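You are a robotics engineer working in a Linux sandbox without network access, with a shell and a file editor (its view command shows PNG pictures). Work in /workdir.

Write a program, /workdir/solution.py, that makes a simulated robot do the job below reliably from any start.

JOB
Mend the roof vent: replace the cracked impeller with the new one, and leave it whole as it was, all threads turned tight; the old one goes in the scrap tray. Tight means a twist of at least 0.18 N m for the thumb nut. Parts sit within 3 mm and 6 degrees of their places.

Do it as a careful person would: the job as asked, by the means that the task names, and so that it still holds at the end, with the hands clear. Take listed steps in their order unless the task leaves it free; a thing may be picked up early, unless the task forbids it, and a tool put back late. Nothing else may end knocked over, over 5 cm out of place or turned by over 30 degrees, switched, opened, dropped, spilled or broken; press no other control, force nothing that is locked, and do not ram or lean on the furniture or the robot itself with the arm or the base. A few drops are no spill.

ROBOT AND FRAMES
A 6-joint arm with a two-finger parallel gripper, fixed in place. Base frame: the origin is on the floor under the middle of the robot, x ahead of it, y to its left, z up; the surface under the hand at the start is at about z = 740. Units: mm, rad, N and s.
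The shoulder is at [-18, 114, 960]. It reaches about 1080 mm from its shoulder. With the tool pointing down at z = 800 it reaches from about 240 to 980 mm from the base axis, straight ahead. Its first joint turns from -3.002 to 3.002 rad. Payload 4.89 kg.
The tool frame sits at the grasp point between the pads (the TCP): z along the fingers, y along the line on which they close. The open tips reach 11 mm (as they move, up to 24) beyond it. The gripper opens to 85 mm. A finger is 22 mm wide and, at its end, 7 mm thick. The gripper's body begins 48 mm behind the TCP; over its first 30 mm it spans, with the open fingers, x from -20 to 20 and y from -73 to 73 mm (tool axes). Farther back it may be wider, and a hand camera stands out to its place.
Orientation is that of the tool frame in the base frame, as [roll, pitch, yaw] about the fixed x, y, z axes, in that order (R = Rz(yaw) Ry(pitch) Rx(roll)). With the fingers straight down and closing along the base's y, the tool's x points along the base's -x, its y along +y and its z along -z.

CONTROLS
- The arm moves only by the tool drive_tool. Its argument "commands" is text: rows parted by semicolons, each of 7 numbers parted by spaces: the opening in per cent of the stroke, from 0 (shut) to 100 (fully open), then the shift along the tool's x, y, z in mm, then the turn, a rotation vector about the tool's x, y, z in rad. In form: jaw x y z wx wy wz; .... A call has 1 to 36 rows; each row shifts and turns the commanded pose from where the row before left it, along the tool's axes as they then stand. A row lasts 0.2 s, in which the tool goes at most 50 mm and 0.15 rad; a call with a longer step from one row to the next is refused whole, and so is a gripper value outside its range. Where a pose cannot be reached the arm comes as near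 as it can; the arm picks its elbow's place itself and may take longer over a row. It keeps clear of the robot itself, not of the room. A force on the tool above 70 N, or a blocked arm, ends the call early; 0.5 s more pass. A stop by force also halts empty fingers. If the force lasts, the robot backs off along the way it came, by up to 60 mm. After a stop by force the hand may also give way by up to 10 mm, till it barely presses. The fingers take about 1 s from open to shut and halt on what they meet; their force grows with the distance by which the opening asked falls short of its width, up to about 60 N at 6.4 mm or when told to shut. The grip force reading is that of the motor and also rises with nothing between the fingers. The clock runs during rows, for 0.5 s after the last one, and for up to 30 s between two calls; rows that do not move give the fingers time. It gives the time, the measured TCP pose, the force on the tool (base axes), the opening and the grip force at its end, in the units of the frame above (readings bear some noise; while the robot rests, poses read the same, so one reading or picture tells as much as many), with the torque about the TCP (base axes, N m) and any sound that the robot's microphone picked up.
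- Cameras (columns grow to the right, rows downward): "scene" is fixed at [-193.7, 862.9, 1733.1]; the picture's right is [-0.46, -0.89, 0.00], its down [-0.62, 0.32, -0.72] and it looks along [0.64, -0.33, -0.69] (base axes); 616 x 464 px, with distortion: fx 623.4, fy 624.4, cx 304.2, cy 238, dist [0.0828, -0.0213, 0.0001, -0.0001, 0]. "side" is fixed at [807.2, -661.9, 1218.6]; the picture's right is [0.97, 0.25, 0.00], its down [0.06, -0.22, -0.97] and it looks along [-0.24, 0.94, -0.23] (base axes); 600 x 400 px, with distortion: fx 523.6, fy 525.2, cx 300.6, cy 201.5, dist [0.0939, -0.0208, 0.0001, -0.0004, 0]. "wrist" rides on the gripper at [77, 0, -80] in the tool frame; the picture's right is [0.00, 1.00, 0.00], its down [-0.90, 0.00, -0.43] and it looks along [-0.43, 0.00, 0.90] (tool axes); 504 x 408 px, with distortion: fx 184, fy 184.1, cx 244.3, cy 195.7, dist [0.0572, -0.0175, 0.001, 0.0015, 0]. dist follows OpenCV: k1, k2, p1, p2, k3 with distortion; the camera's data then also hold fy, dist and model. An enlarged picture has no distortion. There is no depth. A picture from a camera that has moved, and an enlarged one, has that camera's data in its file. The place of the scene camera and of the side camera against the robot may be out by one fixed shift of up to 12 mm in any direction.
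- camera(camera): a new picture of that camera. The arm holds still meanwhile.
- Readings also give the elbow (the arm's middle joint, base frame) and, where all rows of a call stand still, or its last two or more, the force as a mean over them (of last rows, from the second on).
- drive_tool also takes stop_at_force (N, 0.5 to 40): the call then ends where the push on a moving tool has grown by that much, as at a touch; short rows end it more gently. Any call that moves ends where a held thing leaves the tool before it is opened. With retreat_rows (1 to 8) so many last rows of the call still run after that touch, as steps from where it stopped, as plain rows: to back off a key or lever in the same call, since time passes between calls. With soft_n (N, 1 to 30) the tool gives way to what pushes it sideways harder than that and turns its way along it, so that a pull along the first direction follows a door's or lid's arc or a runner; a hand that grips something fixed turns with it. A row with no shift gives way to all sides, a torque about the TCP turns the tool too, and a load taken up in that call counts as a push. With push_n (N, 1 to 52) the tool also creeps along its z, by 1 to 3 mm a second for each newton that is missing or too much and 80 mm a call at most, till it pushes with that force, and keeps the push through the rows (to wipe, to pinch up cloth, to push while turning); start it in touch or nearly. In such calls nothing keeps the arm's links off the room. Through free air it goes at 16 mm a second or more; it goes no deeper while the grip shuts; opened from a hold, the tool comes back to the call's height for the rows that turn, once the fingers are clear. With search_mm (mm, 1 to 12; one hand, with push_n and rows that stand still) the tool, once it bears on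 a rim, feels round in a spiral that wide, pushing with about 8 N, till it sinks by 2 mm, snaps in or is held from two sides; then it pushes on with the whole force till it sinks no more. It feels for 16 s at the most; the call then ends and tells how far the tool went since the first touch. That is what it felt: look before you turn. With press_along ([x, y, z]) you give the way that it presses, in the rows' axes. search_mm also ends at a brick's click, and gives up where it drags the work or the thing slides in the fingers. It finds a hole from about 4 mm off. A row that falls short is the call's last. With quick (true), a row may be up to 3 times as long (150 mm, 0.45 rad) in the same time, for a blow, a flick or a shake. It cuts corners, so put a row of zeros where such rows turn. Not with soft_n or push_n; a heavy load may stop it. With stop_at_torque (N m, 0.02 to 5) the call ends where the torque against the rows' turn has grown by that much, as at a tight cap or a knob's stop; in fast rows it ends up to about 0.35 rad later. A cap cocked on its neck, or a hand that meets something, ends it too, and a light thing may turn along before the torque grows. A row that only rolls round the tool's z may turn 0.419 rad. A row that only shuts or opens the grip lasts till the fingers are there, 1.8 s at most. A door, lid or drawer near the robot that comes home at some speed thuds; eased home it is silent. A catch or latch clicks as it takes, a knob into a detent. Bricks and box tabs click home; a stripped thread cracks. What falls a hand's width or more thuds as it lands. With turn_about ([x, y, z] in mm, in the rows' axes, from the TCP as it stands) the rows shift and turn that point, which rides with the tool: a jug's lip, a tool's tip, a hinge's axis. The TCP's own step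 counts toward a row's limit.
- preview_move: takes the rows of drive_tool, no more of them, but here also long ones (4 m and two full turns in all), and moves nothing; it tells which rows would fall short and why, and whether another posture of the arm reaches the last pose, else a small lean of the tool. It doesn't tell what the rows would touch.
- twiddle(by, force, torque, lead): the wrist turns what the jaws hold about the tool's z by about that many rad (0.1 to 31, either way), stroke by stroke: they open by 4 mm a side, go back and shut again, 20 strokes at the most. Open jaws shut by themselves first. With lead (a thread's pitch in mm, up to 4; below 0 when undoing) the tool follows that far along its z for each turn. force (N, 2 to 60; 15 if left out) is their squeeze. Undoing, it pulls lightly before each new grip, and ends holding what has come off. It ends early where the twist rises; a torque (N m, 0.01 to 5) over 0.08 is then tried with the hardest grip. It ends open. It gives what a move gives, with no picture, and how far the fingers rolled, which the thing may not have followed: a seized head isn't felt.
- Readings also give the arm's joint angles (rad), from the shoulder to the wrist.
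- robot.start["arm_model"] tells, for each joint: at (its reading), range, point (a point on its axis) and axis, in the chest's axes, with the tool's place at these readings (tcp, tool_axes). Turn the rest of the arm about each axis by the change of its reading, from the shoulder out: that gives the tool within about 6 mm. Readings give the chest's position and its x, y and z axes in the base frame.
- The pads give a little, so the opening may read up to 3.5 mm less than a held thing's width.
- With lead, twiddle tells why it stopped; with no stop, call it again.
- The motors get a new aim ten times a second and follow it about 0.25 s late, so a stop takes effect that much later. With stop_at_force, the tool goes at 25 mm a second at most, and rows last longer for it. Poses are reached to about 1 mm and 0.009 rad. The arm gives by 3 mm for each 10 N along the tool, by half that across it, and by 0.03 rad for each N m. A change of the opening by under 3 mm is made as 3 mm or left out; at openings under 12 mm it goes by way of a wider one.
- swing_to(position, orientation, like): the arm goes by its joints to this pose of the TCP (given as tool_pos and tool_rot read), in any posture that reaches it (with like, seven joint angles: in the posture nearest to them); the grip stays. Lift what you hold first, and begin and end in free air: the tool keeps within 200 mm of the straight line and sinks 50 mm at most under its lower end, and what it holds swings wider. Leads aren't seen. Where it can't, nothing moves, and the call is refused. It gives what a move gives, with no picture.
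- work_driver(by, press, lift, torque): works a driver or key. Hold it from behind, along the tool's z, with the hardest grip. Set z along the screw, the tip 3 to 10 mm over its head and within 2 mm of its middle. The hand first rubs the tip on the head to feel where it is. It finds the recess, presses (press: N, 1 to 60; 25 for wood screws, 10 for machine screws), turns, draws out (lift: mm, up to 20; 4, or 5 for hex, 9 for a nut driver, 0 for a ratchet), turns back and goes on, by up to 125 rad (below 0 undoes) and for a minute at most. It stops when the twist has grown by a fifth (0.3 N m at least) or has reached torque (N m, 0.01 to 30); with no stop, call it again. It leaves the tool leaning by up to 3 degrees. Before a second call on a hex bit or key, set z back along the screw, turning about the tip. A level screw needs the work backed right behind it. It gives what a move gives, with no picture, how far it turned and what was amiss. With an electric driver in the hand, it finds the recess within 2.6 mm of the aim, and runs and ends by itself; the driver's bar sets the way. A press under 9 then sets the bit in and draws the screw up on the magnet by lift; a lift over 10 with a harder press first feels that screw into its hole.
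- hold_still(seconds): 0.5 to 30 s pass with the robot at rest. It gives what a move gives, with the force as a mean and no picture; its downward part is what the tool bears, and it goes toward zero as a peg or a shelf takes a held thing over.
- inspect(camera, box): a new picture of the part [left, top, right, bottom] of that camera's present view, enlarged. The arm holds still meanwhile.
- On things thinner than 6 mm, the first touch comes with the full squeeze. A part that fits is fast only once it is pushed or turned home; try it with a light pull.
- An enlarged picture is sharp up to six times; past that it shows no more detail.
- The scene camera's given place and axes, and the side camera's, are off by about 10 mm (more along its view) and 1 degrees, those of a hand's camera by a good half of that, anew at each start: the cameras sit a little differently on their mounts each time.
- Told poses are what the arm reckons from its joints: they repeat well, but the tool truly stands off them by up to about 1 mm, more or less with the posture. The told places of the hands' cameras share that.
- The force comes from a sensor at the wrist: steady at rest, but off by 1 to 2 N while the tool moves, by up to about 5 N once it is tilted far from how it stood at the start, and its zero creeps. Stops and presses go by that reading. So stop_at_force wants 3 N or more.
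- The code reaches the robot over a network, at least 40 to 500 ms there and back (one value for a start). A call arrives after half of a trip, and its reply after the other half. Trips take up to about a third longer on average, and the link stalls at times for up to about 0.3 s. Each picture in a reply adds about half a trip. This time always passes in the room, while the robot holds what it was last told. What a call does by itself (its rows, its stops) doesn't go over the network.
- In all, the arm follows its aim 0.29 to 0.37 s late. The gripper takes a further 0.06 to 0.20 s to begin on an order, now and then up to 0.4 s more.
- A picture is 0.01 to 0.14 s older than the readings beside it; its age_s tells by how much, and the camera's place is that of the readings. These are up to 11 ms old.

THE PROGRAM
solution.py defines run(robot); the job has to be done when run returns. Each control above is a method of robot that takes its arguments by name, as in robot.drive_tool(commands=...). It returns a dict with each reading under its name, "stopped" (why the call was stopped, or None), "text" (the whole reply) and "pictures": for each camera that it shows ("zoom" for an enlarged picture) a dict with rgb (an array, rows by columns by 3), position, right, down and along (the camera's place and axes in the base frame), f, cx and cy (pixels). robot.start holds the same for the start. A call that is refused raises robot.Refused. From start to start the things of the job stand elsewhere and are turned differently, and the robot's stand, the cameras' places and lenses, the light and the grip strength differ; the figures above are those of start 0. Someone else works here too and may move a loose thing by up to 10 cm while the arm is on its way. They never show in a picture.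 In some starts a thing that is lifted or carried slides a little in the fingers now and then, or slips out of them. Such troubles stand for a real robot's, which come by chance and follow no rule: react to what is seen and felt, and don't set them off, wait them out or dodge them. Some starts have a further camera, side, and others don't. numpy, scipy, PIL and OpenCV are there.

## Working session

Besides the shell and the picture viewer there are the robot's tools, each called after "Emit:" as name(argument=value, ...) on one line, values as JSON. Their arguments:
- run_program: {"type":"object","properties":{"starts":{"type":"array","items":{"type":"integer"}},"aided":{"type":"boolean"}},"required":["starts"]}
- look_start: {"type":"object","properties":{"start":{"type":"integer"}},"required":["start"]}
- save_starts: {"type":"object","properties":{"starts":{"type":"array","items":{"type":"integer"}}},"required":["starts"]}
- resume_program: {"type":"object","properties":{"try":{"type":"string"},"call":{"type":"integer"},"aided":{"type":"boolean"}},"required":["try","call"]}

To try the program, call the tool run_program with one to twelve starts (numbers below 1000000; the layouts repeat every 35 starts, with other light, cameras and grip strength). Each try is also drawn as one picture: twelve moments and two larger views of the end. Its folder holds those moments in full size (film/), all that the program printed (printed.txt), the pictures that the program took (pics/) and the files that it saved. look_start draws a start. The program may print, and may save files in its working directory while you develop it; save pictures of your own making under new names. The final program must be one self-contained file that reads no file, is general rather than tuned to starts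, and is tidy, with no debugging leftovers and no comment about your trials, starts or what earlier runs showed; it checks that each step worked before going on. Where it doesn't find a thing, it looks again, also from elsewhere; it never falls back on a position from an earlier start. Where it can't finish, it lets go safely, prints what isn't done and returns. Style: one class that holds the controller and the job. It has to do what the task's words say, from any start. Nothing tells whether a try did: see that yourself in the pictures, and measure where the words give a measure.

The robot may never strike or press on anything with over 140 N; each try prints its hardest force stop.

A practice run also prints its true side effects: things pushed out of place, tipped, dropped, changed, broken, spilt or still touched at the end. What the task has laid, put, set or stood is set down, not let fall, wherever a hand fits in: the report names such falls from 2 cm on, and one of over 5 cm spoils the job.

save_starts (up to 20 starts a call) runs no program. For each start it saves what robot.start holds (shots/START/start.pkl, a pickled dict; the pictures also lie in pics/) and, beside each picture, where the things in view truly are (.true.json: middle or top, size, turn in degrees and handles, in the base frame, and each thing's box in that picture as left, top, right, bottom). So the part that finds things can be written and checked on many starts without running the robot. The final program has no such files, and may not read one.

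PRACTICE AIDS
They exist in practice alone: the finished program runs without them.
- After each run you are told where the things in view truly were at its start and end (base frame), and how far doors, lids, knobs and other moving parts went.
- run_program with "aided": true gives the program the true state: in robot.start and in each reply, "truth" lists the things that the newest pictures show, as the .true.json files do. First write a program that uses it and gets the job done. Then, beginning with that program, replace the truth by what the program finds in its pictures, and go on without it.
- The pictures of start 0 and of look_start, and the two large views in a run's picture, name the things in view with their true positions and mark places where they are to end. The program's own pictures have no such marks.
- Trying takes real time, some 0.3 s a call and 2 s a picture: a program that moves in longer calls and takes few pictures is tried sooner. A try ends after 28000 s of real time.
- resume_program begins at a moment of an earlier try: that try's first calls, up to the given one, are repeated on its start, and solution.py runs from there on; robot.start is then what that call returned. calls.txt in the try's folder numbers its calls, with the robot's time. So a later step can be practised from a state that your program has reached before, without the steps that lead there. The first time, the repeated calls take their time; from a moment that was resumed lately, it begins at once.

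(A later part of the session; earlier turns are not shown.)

```bash
cd /workdir; sed -n 900,1460p dev/main.py
```

```text
    def adjust(self, fits, top=None):
        """Solves for the camera's mount and the knob's place; top is its height, if felt."""
        def misfit(values):
            mount, errors = pose_of(values[:3], values[3:6]), []
            for fit in fits:
                fit.view.pose = fit.view.told @ mount
                pixels = project(fit.view, fit.points @ levelled[id(fit)].T + values[6:])
                errors.append(((pixels - fit.pixels) * fit.normals).sum(1))
            errors = np.concatenate(errors)
            return np.r_[errors / np.sqrt(1 + abs(errors)), values[:3] / 10, values[3:6] * 50,
                         0 if top is None else 100 * (values[8] - top)]

        levelled = {id(fit): pose_of(turn=yaw_of(fit.pose) * UP)[:3, :3] for fit in fits}
        solution = least_squares(misfit, np.r_[np.zeros(6), fits[0].pose[:3, 3]], x_scale="jac")
        if np.median(abs(solution.fun)) > 0.8:
            raise RuntimeError("the views of the cowl do not agree")
        self.mount = pose_of(solution.x[:3], solution.x[3:6])
        return solution.x[6:]

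    def find_vent(self):
        for rough in self.search(COWL):
            try:
                return self.measure_vent(pose_of((*rough[:2, 3], self.bench + SEAT[COWL])))
            except self.troubles as trouble:
                print(f"Setback: {trouble}")
                self.rise()
        raise RuntimeError("the vent is nowhere to be seen")

    def measure_vent(self, guess):
        """Views the cowl from all round and feels its knob: gives the vent, bench and mount."""
        self.jaws(STROKE)
        self.travel(self.pointing_down(guess[:3, 3] + 100 * UP))
        fit = self.sight(COWL, guess, 50)
        if not fit or tilt_of(fit.pose) > 0.3:
            raise RuntimeError("the cowl is not where it seemed to be")
        knob, fits = fit.pose[:3, 3], []
        for left, height, roll, lean in ((40, 75, 0, 0), (-40, 75, 0, 0), (0, 50, 0, 0.3),
                                         (0, 45, 2.1, 0), (0, 45, 0, 0), (0, 45, -2.1, 0)):
            station = self.pointing_down(knob + height * UP, roll, lean) @ pose_of((0, left, 0))
            self.move(self.within_reach(station))
            fits.append(self.sight(COWL, pose_of(knob), 20))
        fits = [fit for fit in fits if fit]
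        if len(fits) < 5:
            raise RuntimeError("the cowl did not show from all sides")
        knob = self.adjust(fits)
        self.jaws(0)
        self.move(self.within_reach(self.pointing_down(knob + (tip_reach(0) + 15) * UP)))
        touched = self.feel(-30 * UP)
        top = self.tool[2, 3] - tip_reach(0)
        self.move(self.within_reach(raised(self.aim, 25)))
        if not touched:
            raise RuntimeError("the fingers did not meet the cowl's knob")
        knob = self.adjust(fits, top)
        self.bench = top - SEAT[COWL]
        self.vent = np.array([*knob[:2], self.bench])
        self.where = {part: pose_of(self.vent + SEAT[part] * UP) for part in (COWL, NUT, OLD)}

    # ---- Handling parts ----

    def off_axis(self, pose):
        return norm(pose[:2, 3] - self.vent[:2])

    def sunken(self, pose):
        return 5 < self.off_axis(pose) < HOUSING_BORE

    def fitted(self):
        """The impeller that is on the spindle, if any."""
        return next((part for part in (OLD, NEW)
                     if part in self.where and self.off_axis(self.where[part]) < 5), None)

    def seated(self, part, pose):
        return (self.off_axis(pose) < 2.5 and tilt_of(pose) < 0.07
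                and abs(pose[2, 3] - self.bench - SEAT[part]) < 1.6)

    def landing(self, part, pose):
        """Where a part that falls from this pose is likeliest to end."""
        top = SEAT[part] if self.off_axis(pose) < HOUSING_RADIUS else part.height
        return pose_of((*pose[:2, 3], self.bench + top), yaw_of(pose) * UP)

    def underside(self):
        """The height of the held part's foot."""
        return apply(self.tool @ self.grip, -self.held.height * UP)[2]

    def clearance(self, part, points):
        """The least distance from the hand's points to the known things, other than this part."""
        def distance(centre):
            return norm(points[:, :2] - centre[:2], axis=1)

        # Each thing is given by how far the points lie beside it and by the height of its top.
        things = [(distance(self.vent) - HOUSING_RADIUS, self.bench + HOUSING_TOP),
                  (distance(self.vent) - 4, self.bench + SPINDLE_TIP)]
        ahead, _, height = apply(inv(self.vent_frame()), points).T
        things.append((PLACARD_GAP + PLACARD_SLOPE * height - ahead, np.inf))
        for other, pose in self.where.items():
            if other != part:
                beside, top = distance(pose[:3, 3]), pose[2, 3]
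                things += [(beside - other.waist / 2, top), (beside - other.radius, top - 21)]
        things += [(distance(snag) - 8, snag[2]) for snag in self.snags]
        if self.tray is not None:
            square = abs(apply(inv(self.tray), points)[:, :2]).max(1)
            things.append((abs(square - TRAY_SIDE / 2 + 2) - 3, self.bench + TRAY_RIM))
        return min(np.maximum(beside, points[:, 2] - top).min() for beside, top in things)

    def stance(self, part, pose):
        """The tool pose that grips the part at this pose, in reach and clear of its neighbours."""
        shape, facing = self.shape[part], self.facing(pose[:3, 3])
        tilt, yaw = tilt_and_yaw(pose)
        upright = pose_of(pose[:3, 3], tilt if norm(tilt) > 0.07 else (0, 0, 0))
        rise = max(self.bench + SEAT[NUT] + HEADROOM + part.height - pose[2, 3], 45)
        hand = hand_points(shape.gape)
        rolls, leans = np.linspace(-2.4, 2.4, 33), np.arange(0, 0.6, 0.05)
        if not shape.rings:
            rolls = wrap(yaw - facing + np.array([0, np.pi]))
            rolls, leans = rolls[abs(rolls) < SWING], np.linspace(-0.4, 0.4, 9)

        def awkwardness(choice):
            return np.abs(choice) @ (2, 20, 0.4)

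        best, best_merit, inside = None, -np.inf, self.off_axis(pose) < HOUSING_BORE
        for choice in sorted(product(rolls, leans, (0, -5, 5)), key=awkwardness):
            if ROOM - awkwardness(choice) <= best_merit:
                break
            roll, lean, aside = choice
            bite = shape.bite - 11 * abs(np.sin(lean))
            tool = (upright @ pose_of(-bite / 2 * UP, (facing + roll) * UP)
                    @ pose_of((aside, shape.offset, 0), (0, -lean, 0))
                    @ pose_of((tip_reach(shape.waist) - bite / 2) * UP) @ TOOL_DOWN)
            short = max(self.stretch(raised(tool, height)) for height in (0, rise)) - MAX_STRETCH
            room = ROOM if inside else self.clearance(part, apply(tool, hand))
            merit = (min(room, ROOM) + 2 * min(room - 3, 0) - 10 * max(short, 0)
                     - awkwardness(choice))
            if merit > best_merit:
                best, best_merit = tool, merit
        return best

    def hover(self, part, pose):
        """The tool pose over a part from which it is measured and then taken."""
        return raised(self.stance(part, pose), 45)

    def close_on(self, part):
        self.jaws(0)
        if abs(self.width - self.shape[part].waist) > self.shape[part].play:
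            self.jaws(self.shape[part].gape)
            raise RuntimeError(f"the fingers missed the {part.name}")
        self.held, self.grip = part, inv(self.tool) @ self.where[part]

    def release(self, gap=14):
        part, self.held = self.held, None
        self.where[part] = self.tool @ self.grip
        self.jaws(self.shape[part].waist + gap)

    def grasp(self, part):
        """Comes down on a part that has just been found and grips it."""
        pose = self.where[part]
        goal = self.stance(part, pose)
        self.move(pose_of(45 * pose[:3, 2]) @ goal)
        touched = self.feel(goal[:3, 3] - self.aim[:3, 3], 3)
        if touched and norm(self.tool[:3, 3] - goal[:3, 3]) > self.shape[part].play:
            self.snags += [apply(self.tool, np.array([0, side * (self.width / 2 + 4), 22]))
                           for side in (-1, 1)]
            raise RuntimeError(f"the fingers met something on their way to the {part.name}")
        self.close_on(part)
        self.check_grip()

    def resists(self):
        """Whether the held part withstands a light pull. If not, it ends a little raised."""
        self.rest()
        slack, height = self.thrust, self.aim[2, 3]
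        for _ in range(4):
            self.nudge(1.6)
            if self.thrust < slack - 4.5:
                self.nudge(height - self.aim[2, 3])
                return True
        return False

    def take(self, part):
        """Grips a part that has just been found and frees it from the vent."""
        fitted = self.off_axis(self.where[part]) < 5
        self.grasp(part)
        self.placed.discard(part)
        if fitted and part == NUT:
            self.unscrew()
        elif fitted:
            self.pull_off()
        elif self.sunken(self.where[part]) and self.resists():
            raise RuntimeError(f"the {part.name} is jammed in the housing")

    def rise(self):
        lift = max(self.travel_height() - self.aim[2, 3], 0)
        self.move(self.within_reach(raised(self.aim, lift)))

    def pull_off(self):
        """Pulls harder step by step until the held part comes up."""
        self.rest()
        slack, start = self.thrust, self.aim[2, 3]
        while self.thrust > slack - PUSH_LIMIT and self.aim[2, 3] < start + 42:
            self.nudge(7)
            if self.tool[2, 3] > start + 5 and self.thrust > slack - 8:
                return
        self.nudge(start - self.aim[2, 3])
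        raise RuntimeError(f"the {self.held.name} does not come off")

    def check_grip(self):
        """Measures how the held part sits in the fingers. Returns whether it could."""
        shape, guess = self.shape[self.held], self.tool @ self.grip
        fit = shape.rings and self.match(self.close_up(shape, guess, 14), shape, guess)
        if fit:
            grip = inv(self.tool) @ fit.pose
            turn = yaw_of(inv(grip) @ self.grip) if self.held in (COWL, NUT) else 0
            self.grip = grip @ pose_of(turn=turn * UP)
        return bool(fit)

    def holding_at(self, foot, yaw):
        """The tool pose that holds the part upright, with its foot at this position."""
        return pose_of(foot + self.held.height * UP, yaw * UP) @ inv(self.grip)

    def easy_yaw(self, position):
        """The held part's yaw when it is over this position with the wrist rolled as it is."""
        return yaw_of(self.pointing_down(position, self.roll_of(self.aim)) @ self.grip)

    def carry_over(self, spot):
        """Brings the held part over the spot. The cowl stays turned as it was on the vent."""
        yaw = 0 if self.held == COWL else self.easy_yaw(spot)
        self.travel(self.holding_at(spot + 45 * UP, yaw))

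    def set_down(self, spot):
        """Lowers the held part from over the spot. Lets go unless something is in the way."""
        touched = self.feel(-30 * UP, 5) or self.feel(-27 * UP)
        if not touched or self.check_grip() and self.underside() > spot[2] + 6:
            self.rise()
            return False
        self.release()
        return True

    def park(self):
        """Stands the held part on a bare spot of the bench."""
        for _ in range(3):
            spot = self.clear_spots(self.held)[0]
            self.carry_over(spot)
            if self.set_down(spot):
                return
            self.block_spot(spot, self.held.radius)
        raise RuntimeError(f"the {self.held.name} could not be stood on the bench")

    def scrap(self):
        """Stands the held impeller in the middle of the tray."""
        for attempt in range(4):
            if attempt or self.tray is None:
                self.rise()
                self.find_tray()
            spot = self.tray[:3, 3] + TRAY_FLOOR * UP
            self.carry_over(spot)
            seen = self.spot_tray(self.look())
            if (seen or attempt) and norm(self.tray[:2, 3] - spot[:2]) < 12 and self.set_down(spot):
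                self.placed.add(OLD)
                return
        raise RuntimeError("the cracked impeller could not be stood in the tray")

    def lower_onto_vent(self, yaw, entry, rest):
        """Carries the part to the vent and down its axis until its foot bears at the rest height.

        entry is the height at which a part that is not centred would come to bear instead.
        """
        for attempt in range(3):
            self.travel(self.holding_at(self.vent + (entry + 8) * UP, yaw))
            touched = self.feel((rest - entry - 18) * UP)
            if not self.check_grip():
                break
            enough = self.bench + min((entry + rest) / 2, rest + 3)
            if touched and self.underside() > enough and attempt:
                down = (self.tool[:3, :3].T @ -UP).tolist()
                self.follow([self.aim] * 5, push_n=8, search_mm=5, press_along=down)
                self.aim = self.tool.copy()
                touched = self.feel((self.bench + rest - 4 - self.underside()) * UP)
            if touched and self.underside() < enough:
                return
            self.move(raised(self.aim, self.bench + entry + 8 - self.underside()))
        raise RuntimeError(f"the {self.held.name} did not go onto the vent")

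    # ---- The nut ----

    def regrip_nut(self, roll):
        """Lets go of the nut on its thread, rolls the wrist and takes it again on its axis."""
        self.release(10)
        top = max(self.where[NUT][2, 3], self.bench + SEAT[NUT])
        self.where[NUT] = pose_of((*self.vent[:2], top))
        height = tip_reach(NUT.waist) - NUT.bite
        goal = self.pointing_down(self.where[NUT][:3, 3] + height * UP, roll)
        self.move(goal @ pose_of(turn=(roll - self.roll_of(self.aim)) * UP))
        self.spin(roll - self.roll_of(self.aim), 0.4)
        self.close_on(NUT)

    def unscrew(self):
        for _ in range(20):
            self.spin(SWING - self.roll_of(self.aim), 0.4, PITCH)
            if not self.resists():
                self.spin(-self.roll_of(self.aim), 0.4)
                return
            self.regrip_nut(-SWING)
        raise RuntimeError("the thumb nut does not come off its thread")

    def bear_down(self, force):
        """Presses lightly on the held part. Returns how far the aim went down for it."""
        self.rest()
        slack, height = self.thrust, self.aim[2, 3]
        while self.thrust < slack + force and height - self.aim[2, 3] < 5:
            self.nudge(-0.7)
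        return self.tool[2, 3] - self.aim[2, 3]

    def start_thread(self):
        """Sets the nut on the spindle and turns it under a light push until it holds."""
        self.lower_onto_vent(self.easy_yaw(self.vent), SPINDLE_TIP, THREAD_START)
        for _ in range(3):
            preload = self.bear_down(3)
            if self.spin(-SWING - self.roll_of(self.aim), 0.14, PITCH, pose_of(self.vent),
                         stop_at_torque=0.15):
                break
            self.nudge(preload)
            if self.resists():
                return
            self.spin(SWING - self.roll_of(self.aim), 0.14, 0, pose_of(self.vent))
            self.feel(-10 * UP)
        raise RuntimeError("the thumb nut did not take its thread")

    def screw_on(self):
        """Runs the nut down stroke by stroke, slowly near its seat, and turns it tight."""
        self.start_thread()
        for _ in range(16):
            self.regrip_nut(SWING)
            gap = self.where[NUT][2, 3] - self.bench - SEAT[NUT]
            step, torque = (0.4, 0.15) if gap > 2.5 else (0.1, 0.09)
            if self.spin(0.8 - 2 * SWING, step, PITCH, stop_at_torque=torque) and self.tighten():
                self.release()
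                self.placed.add(NUT)
                return
        raise RuntimeError("the thumb nut does not get tight")

    def tighten(self):
        """Turns on in small steps until the twist is reached, unless the nut still runs free."""
        free_turn = 0
        while self.roll_of(self.aim) > -SWING - 0.1 and free_turn < 0.6:
            loose = self.twist - self.idle_twist < 0.1
            self.spin(-0.05 if loose else -0.025, 0.1)
            free_turn += 0.05 * loose
            if self.twist - self.idle_twist >= TIGHT:
                return True
        return False

    # ---- Righting what has tumbled ----

    def roomy_place(self, tools, swing, opening):
        """A bare spot, with a heading, about which the hand has room to take these poses."""
        hand = np.vstack([apply(tool, hand_points(opening)) for tool in tools])
        grid, room = self.floor
        for spot in self.clear_spots(self.held)[::15]:
            for roll in sorted(np.linspace(-swing, swing, 9), key=abs):
                place = pose_of(spot, (self.facing(spot) + roll) * UP)
                points = apply(place, hand)
                low = points[points[:, 2] < self.bench + NEW.height + ROOM]
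                bare = sample(room.astype(np.float32), (low - grid[0, 0])[None, :, :2] / CELL).min()
                stretches = [self.stretch(raised(place @ tool, 90)) for tool in tools]
                if (bare > 4 and self.clearance(self.held, points) > ROOM
                        and MIN_STRETCH < min(stretches) and max(stretches) < MAX_STRETCH):
                    return place
        raise RuntimeError(f"there is no room to turn the {self.held.name} over")

    def lay_down(self):
        """Lowers the part, held askew, onto the bench, lets go and draws the fingers back."""
        if not self.feel(-30 * UP):
            raise RuntimeError(f"the {self.held.name} did not meet the bench")
        self.fallen.add(self.held)
        self.release()
        self.move(self.aim @ pose_of(-40 * UP))

    def topple(self):
        """Leans the nut, held by its faces, past its balance so that it lies down face up."""
        side = np.copysign(1, self.grip[1, 1])
        tool = pose_of(30 * UP, (0.7 * side, 0, 0)) @ TOOL_DOWN @ pose_of(-self.grip[:3, 3])
        place = self.roomy_place([raised(tool, -15)], 0.9, NUT.gape)
        self.travel(place @ tool)
        self.lay_down()
        self.where[NUT] = place @ pose_of((0, -10 * side, NUT.height))

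    def stand_on_edge(self):
        """Sets the upturned nut on a free spot, takes it aslant and swings it onto its edge."""
        slant = pose_of((-6, 0, 10), (0, 0.85, 0)) @ pose_of(tip_reach(NUT.waist) * UP) @ TOOL_DOWN
        swung = pose_of(15 * UP, (0, -1.4, 0)) @ pose_of(-NUT.height / 2 * UP) @ slant
        place = self.roomy_place([slant, swung], 1.6, NUT.gape)
        self.carry_over(place[:3, 3])
        if not self.set_down(place[:3, 3]):
            raise RuntimeError("the thumb nut could not be stood on the bench")
        place[:2, 3] = self.where[NUT][:2, 3]
        self.jaws(NUT.gape)
        self.move(raised(self.aim, 30), raised(place @ slant, 25))
        self.feel(-25 * UP, 3)
        self.close_on(NUT)
        self.move(raised(place @ slant, 20), raised(place @ swung, 15))
        self.lay_down()
        self.where[NUT] = place @ pose_of(NUT.radius * UP, -np.pi / 2 * UP)

    def turn_over(self):
        """Leans the upturned cowl away from the arm, clasps its high side and rolls it upright."""
        leaning = on_its_head(COWL_LEAN)
        high_side = leaning @ pose_of((-70, 0, -28), (0, -np.pi / 2, 0))
        tools = [high_side @ pose_of(turn=roll * UP) @ TOOL_DOWN for roll in (np.pi / 2, -np.pi / 2)]
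        place = self.roomy_place(tools, 0.4, CLASPED_COWL.gape)
        before, after = (place @ tool for tool in tools)
        turn = pose_of(turn=(self.easy_yaw(place[:3, 3]) - yaw_of(place)) * UP)
        self.travel(raised(place @ leaning @ turn @ inv(self.grip), 15))
        self.lay_down()
        self.shape[COWL], start = CLASPED_COWL, before @ pose_of(-45 * UP)
        self.jaws(CLASPED_COWL.gape)
        self.move(raised(self.aim, 60), raised(start, 110), start)
        self.feel(before[:3, 3] - start[:3, 3], 3)
        self.close_on(COWL)
        self.move(raised(before, 60), raised(after, 60), raised(after, 15))
        self.lay_down()
        self.where[COWL] = place @ pose_of(COWL.height * UP)

    # ---- The job ----

    def fit_impeller(self):
        """Slides the new impeller down the spindle, its blades where the old one's were."""
        yaw = self.easy_yaw(self.vent)
        yaw += wrap(self.blade_yaw - yaw, BLADE_GAP)
        self.lower_onto_vent(yaw, SPINDLE_TIP, SEAT[NEW] - NEW.height)
        self.release()
        self.placed.add(NEW)

    def snap_on(self):
        """Sets the cowl on the housing, turned as it was, pushes it home and tries it."""
        self.lower_onto_vent(0, HOUSING_TOP + 2, SEAT[COWL] - COWL.height + 2.3)
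        self.rest()
        slack, height = self.thrust, self.aim[2, 3]
        while self.thrust < slack + PUSH_LIMIT and height - self.aim[2, 3] < 42:
            self.nudge(-3.5)
            if "snap" in self.reply["text"]:
                break
        self.nudge(self.tool[2, 3] - self.aim[2, 3])
        if not self.resists():
            raise RuntimeError("the cowl did not snap on")
        self.release()
        self.placed.add(COWL)

    def parked(self, part, pose):
        return (self.off_axis(pose) > part.radius + 100 and tilt_of(pose) < 0.12
                and abs(pose[2, 3] - self.bench - part.height) < 3)

    def scrapped(self, part, pose):
        self.find_tray()
        x, y, top = apply(inv(self.tray), pose[:3, 3])
        return (part in self.placed and max(abs(x), abs(y)) < TRAY_SIDE / 2 - part.radius + 4
                and top < TRAY_FLOOR + part.height + 4)

    def secured(self, part, pose):
        return part in self.placed and self.seated(part, pose)

    def let_go(self):
        """Frees the hand without dropping anything, and lifts it clear."""
        if self.held and self.off_axis(self.tool @ self.grip) < HOUSING_BORE and self.resists():
            self.release()
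        self.rise()
        if self.held:
            self.park()
            self.rise()

    def bring(self, part, deliver, arrived):
        """Takes and delivers the part until a look at it shows that it has arrived."""
        for attempt in range(ATTEMPTS + 1):
            try:
                self.let_go()
                if attempt == 0:
                    self.snags = []
                    self.survey()
                pose = self.find(part)
                self.idle_twist = self.twist
                if part == OLD and self.blade_yaw is None:
                    self.blade_yaw = yaw_of(pose)
                righting = {SUNKEN_NUT: self.park, EDGEWISE_NUT: self.topple,
                            UPTURNED_NUT: self.stand_on_edge,
                            UPTURNED_COWL: self.turn_over}.get(self.shape[part])
                if not righting and arrived(part, pose):
                    return
                if attempt:
                    print(f"Taking the {part.name} again")
                if attempt < ATTEMPTS:
                    self.take(part)
                    (righting or deliver)()
            except self.troubles as trouble:
                print(f"Setback: {trouble}")
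        raise RuntimeError(f"the {part.name} did not get to its place")

    def bring_nut(self, deliver, arrived):
        """Brings the nut. If it is lost under the blades, the impeller comes off for it first."""
        try:
            return self.bring(NUT, deliver, arrived)
        except (LookupError, RuntimeError) as trouble:
            impeller = self.fitted()
            if not impeller or not (NUT in self.fallen or self.sunken(self.where[NUT])):
                raise
            print(f"Setback: {trouble}")
        self.where[NUT] = pose_of(self.vent + BLADE_FOOT * UP)
        self.fallen.add(NUT)
        if impeller == OLD:
            self.bring(OLD, self.scrap, self.scrapped)
        else:
            self.bring(NEW, self.park, self.parked)
            self.bring(NUT, self.park, self.parked)
            self.bring(NEW, self.fit_impeller, self.secured)
        return self.bring(NUT, deliver, arrived)

    def withdraw(self):
        """Ends with the hand empty and clear of the work."""
        for _ in range(ATTEMPTS):
            try:
                self.let_go()
                if self.vent is not None:
                    self.stand_back()
                return
            except self.troubles as trouble:
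                print(f"Setback: {trouble}")

    def mend(self):
        steps = [
            ("take the cowl off", partial(self.bring, COWL, self.park, self.parked)),
            ("take the thumb nut off", partial(self.bring_nut, self.park, self.parked)),
            ("scrap the cracked impeller", partial(self.bring, OLD, self.scrap, self.scrapped)),
            ("fit the new impeller", partial(self.bring, NEW, self.fit_impeller, self.secured)),
            ("screw the thumb nut tight", partial(self.bring_nut, self.screw_on, self.secured)),
            ("snap the cowl on", partial(self.bring, COWL, self.snap_on, self.secured))]
        try:
            self.find_vent()
            while steps:
                steps[0][1]()
                steps.pop(0)
            print("The vent is mended.")
        except (LookupError, *self.troubles) as trouble:
            print(f"Gave up: {trouble}. Not done: {', '.join(name for name, _ in steps)}.")
        self.withdraw()


def run(robot):
    VentRepair(robot).mend()
```

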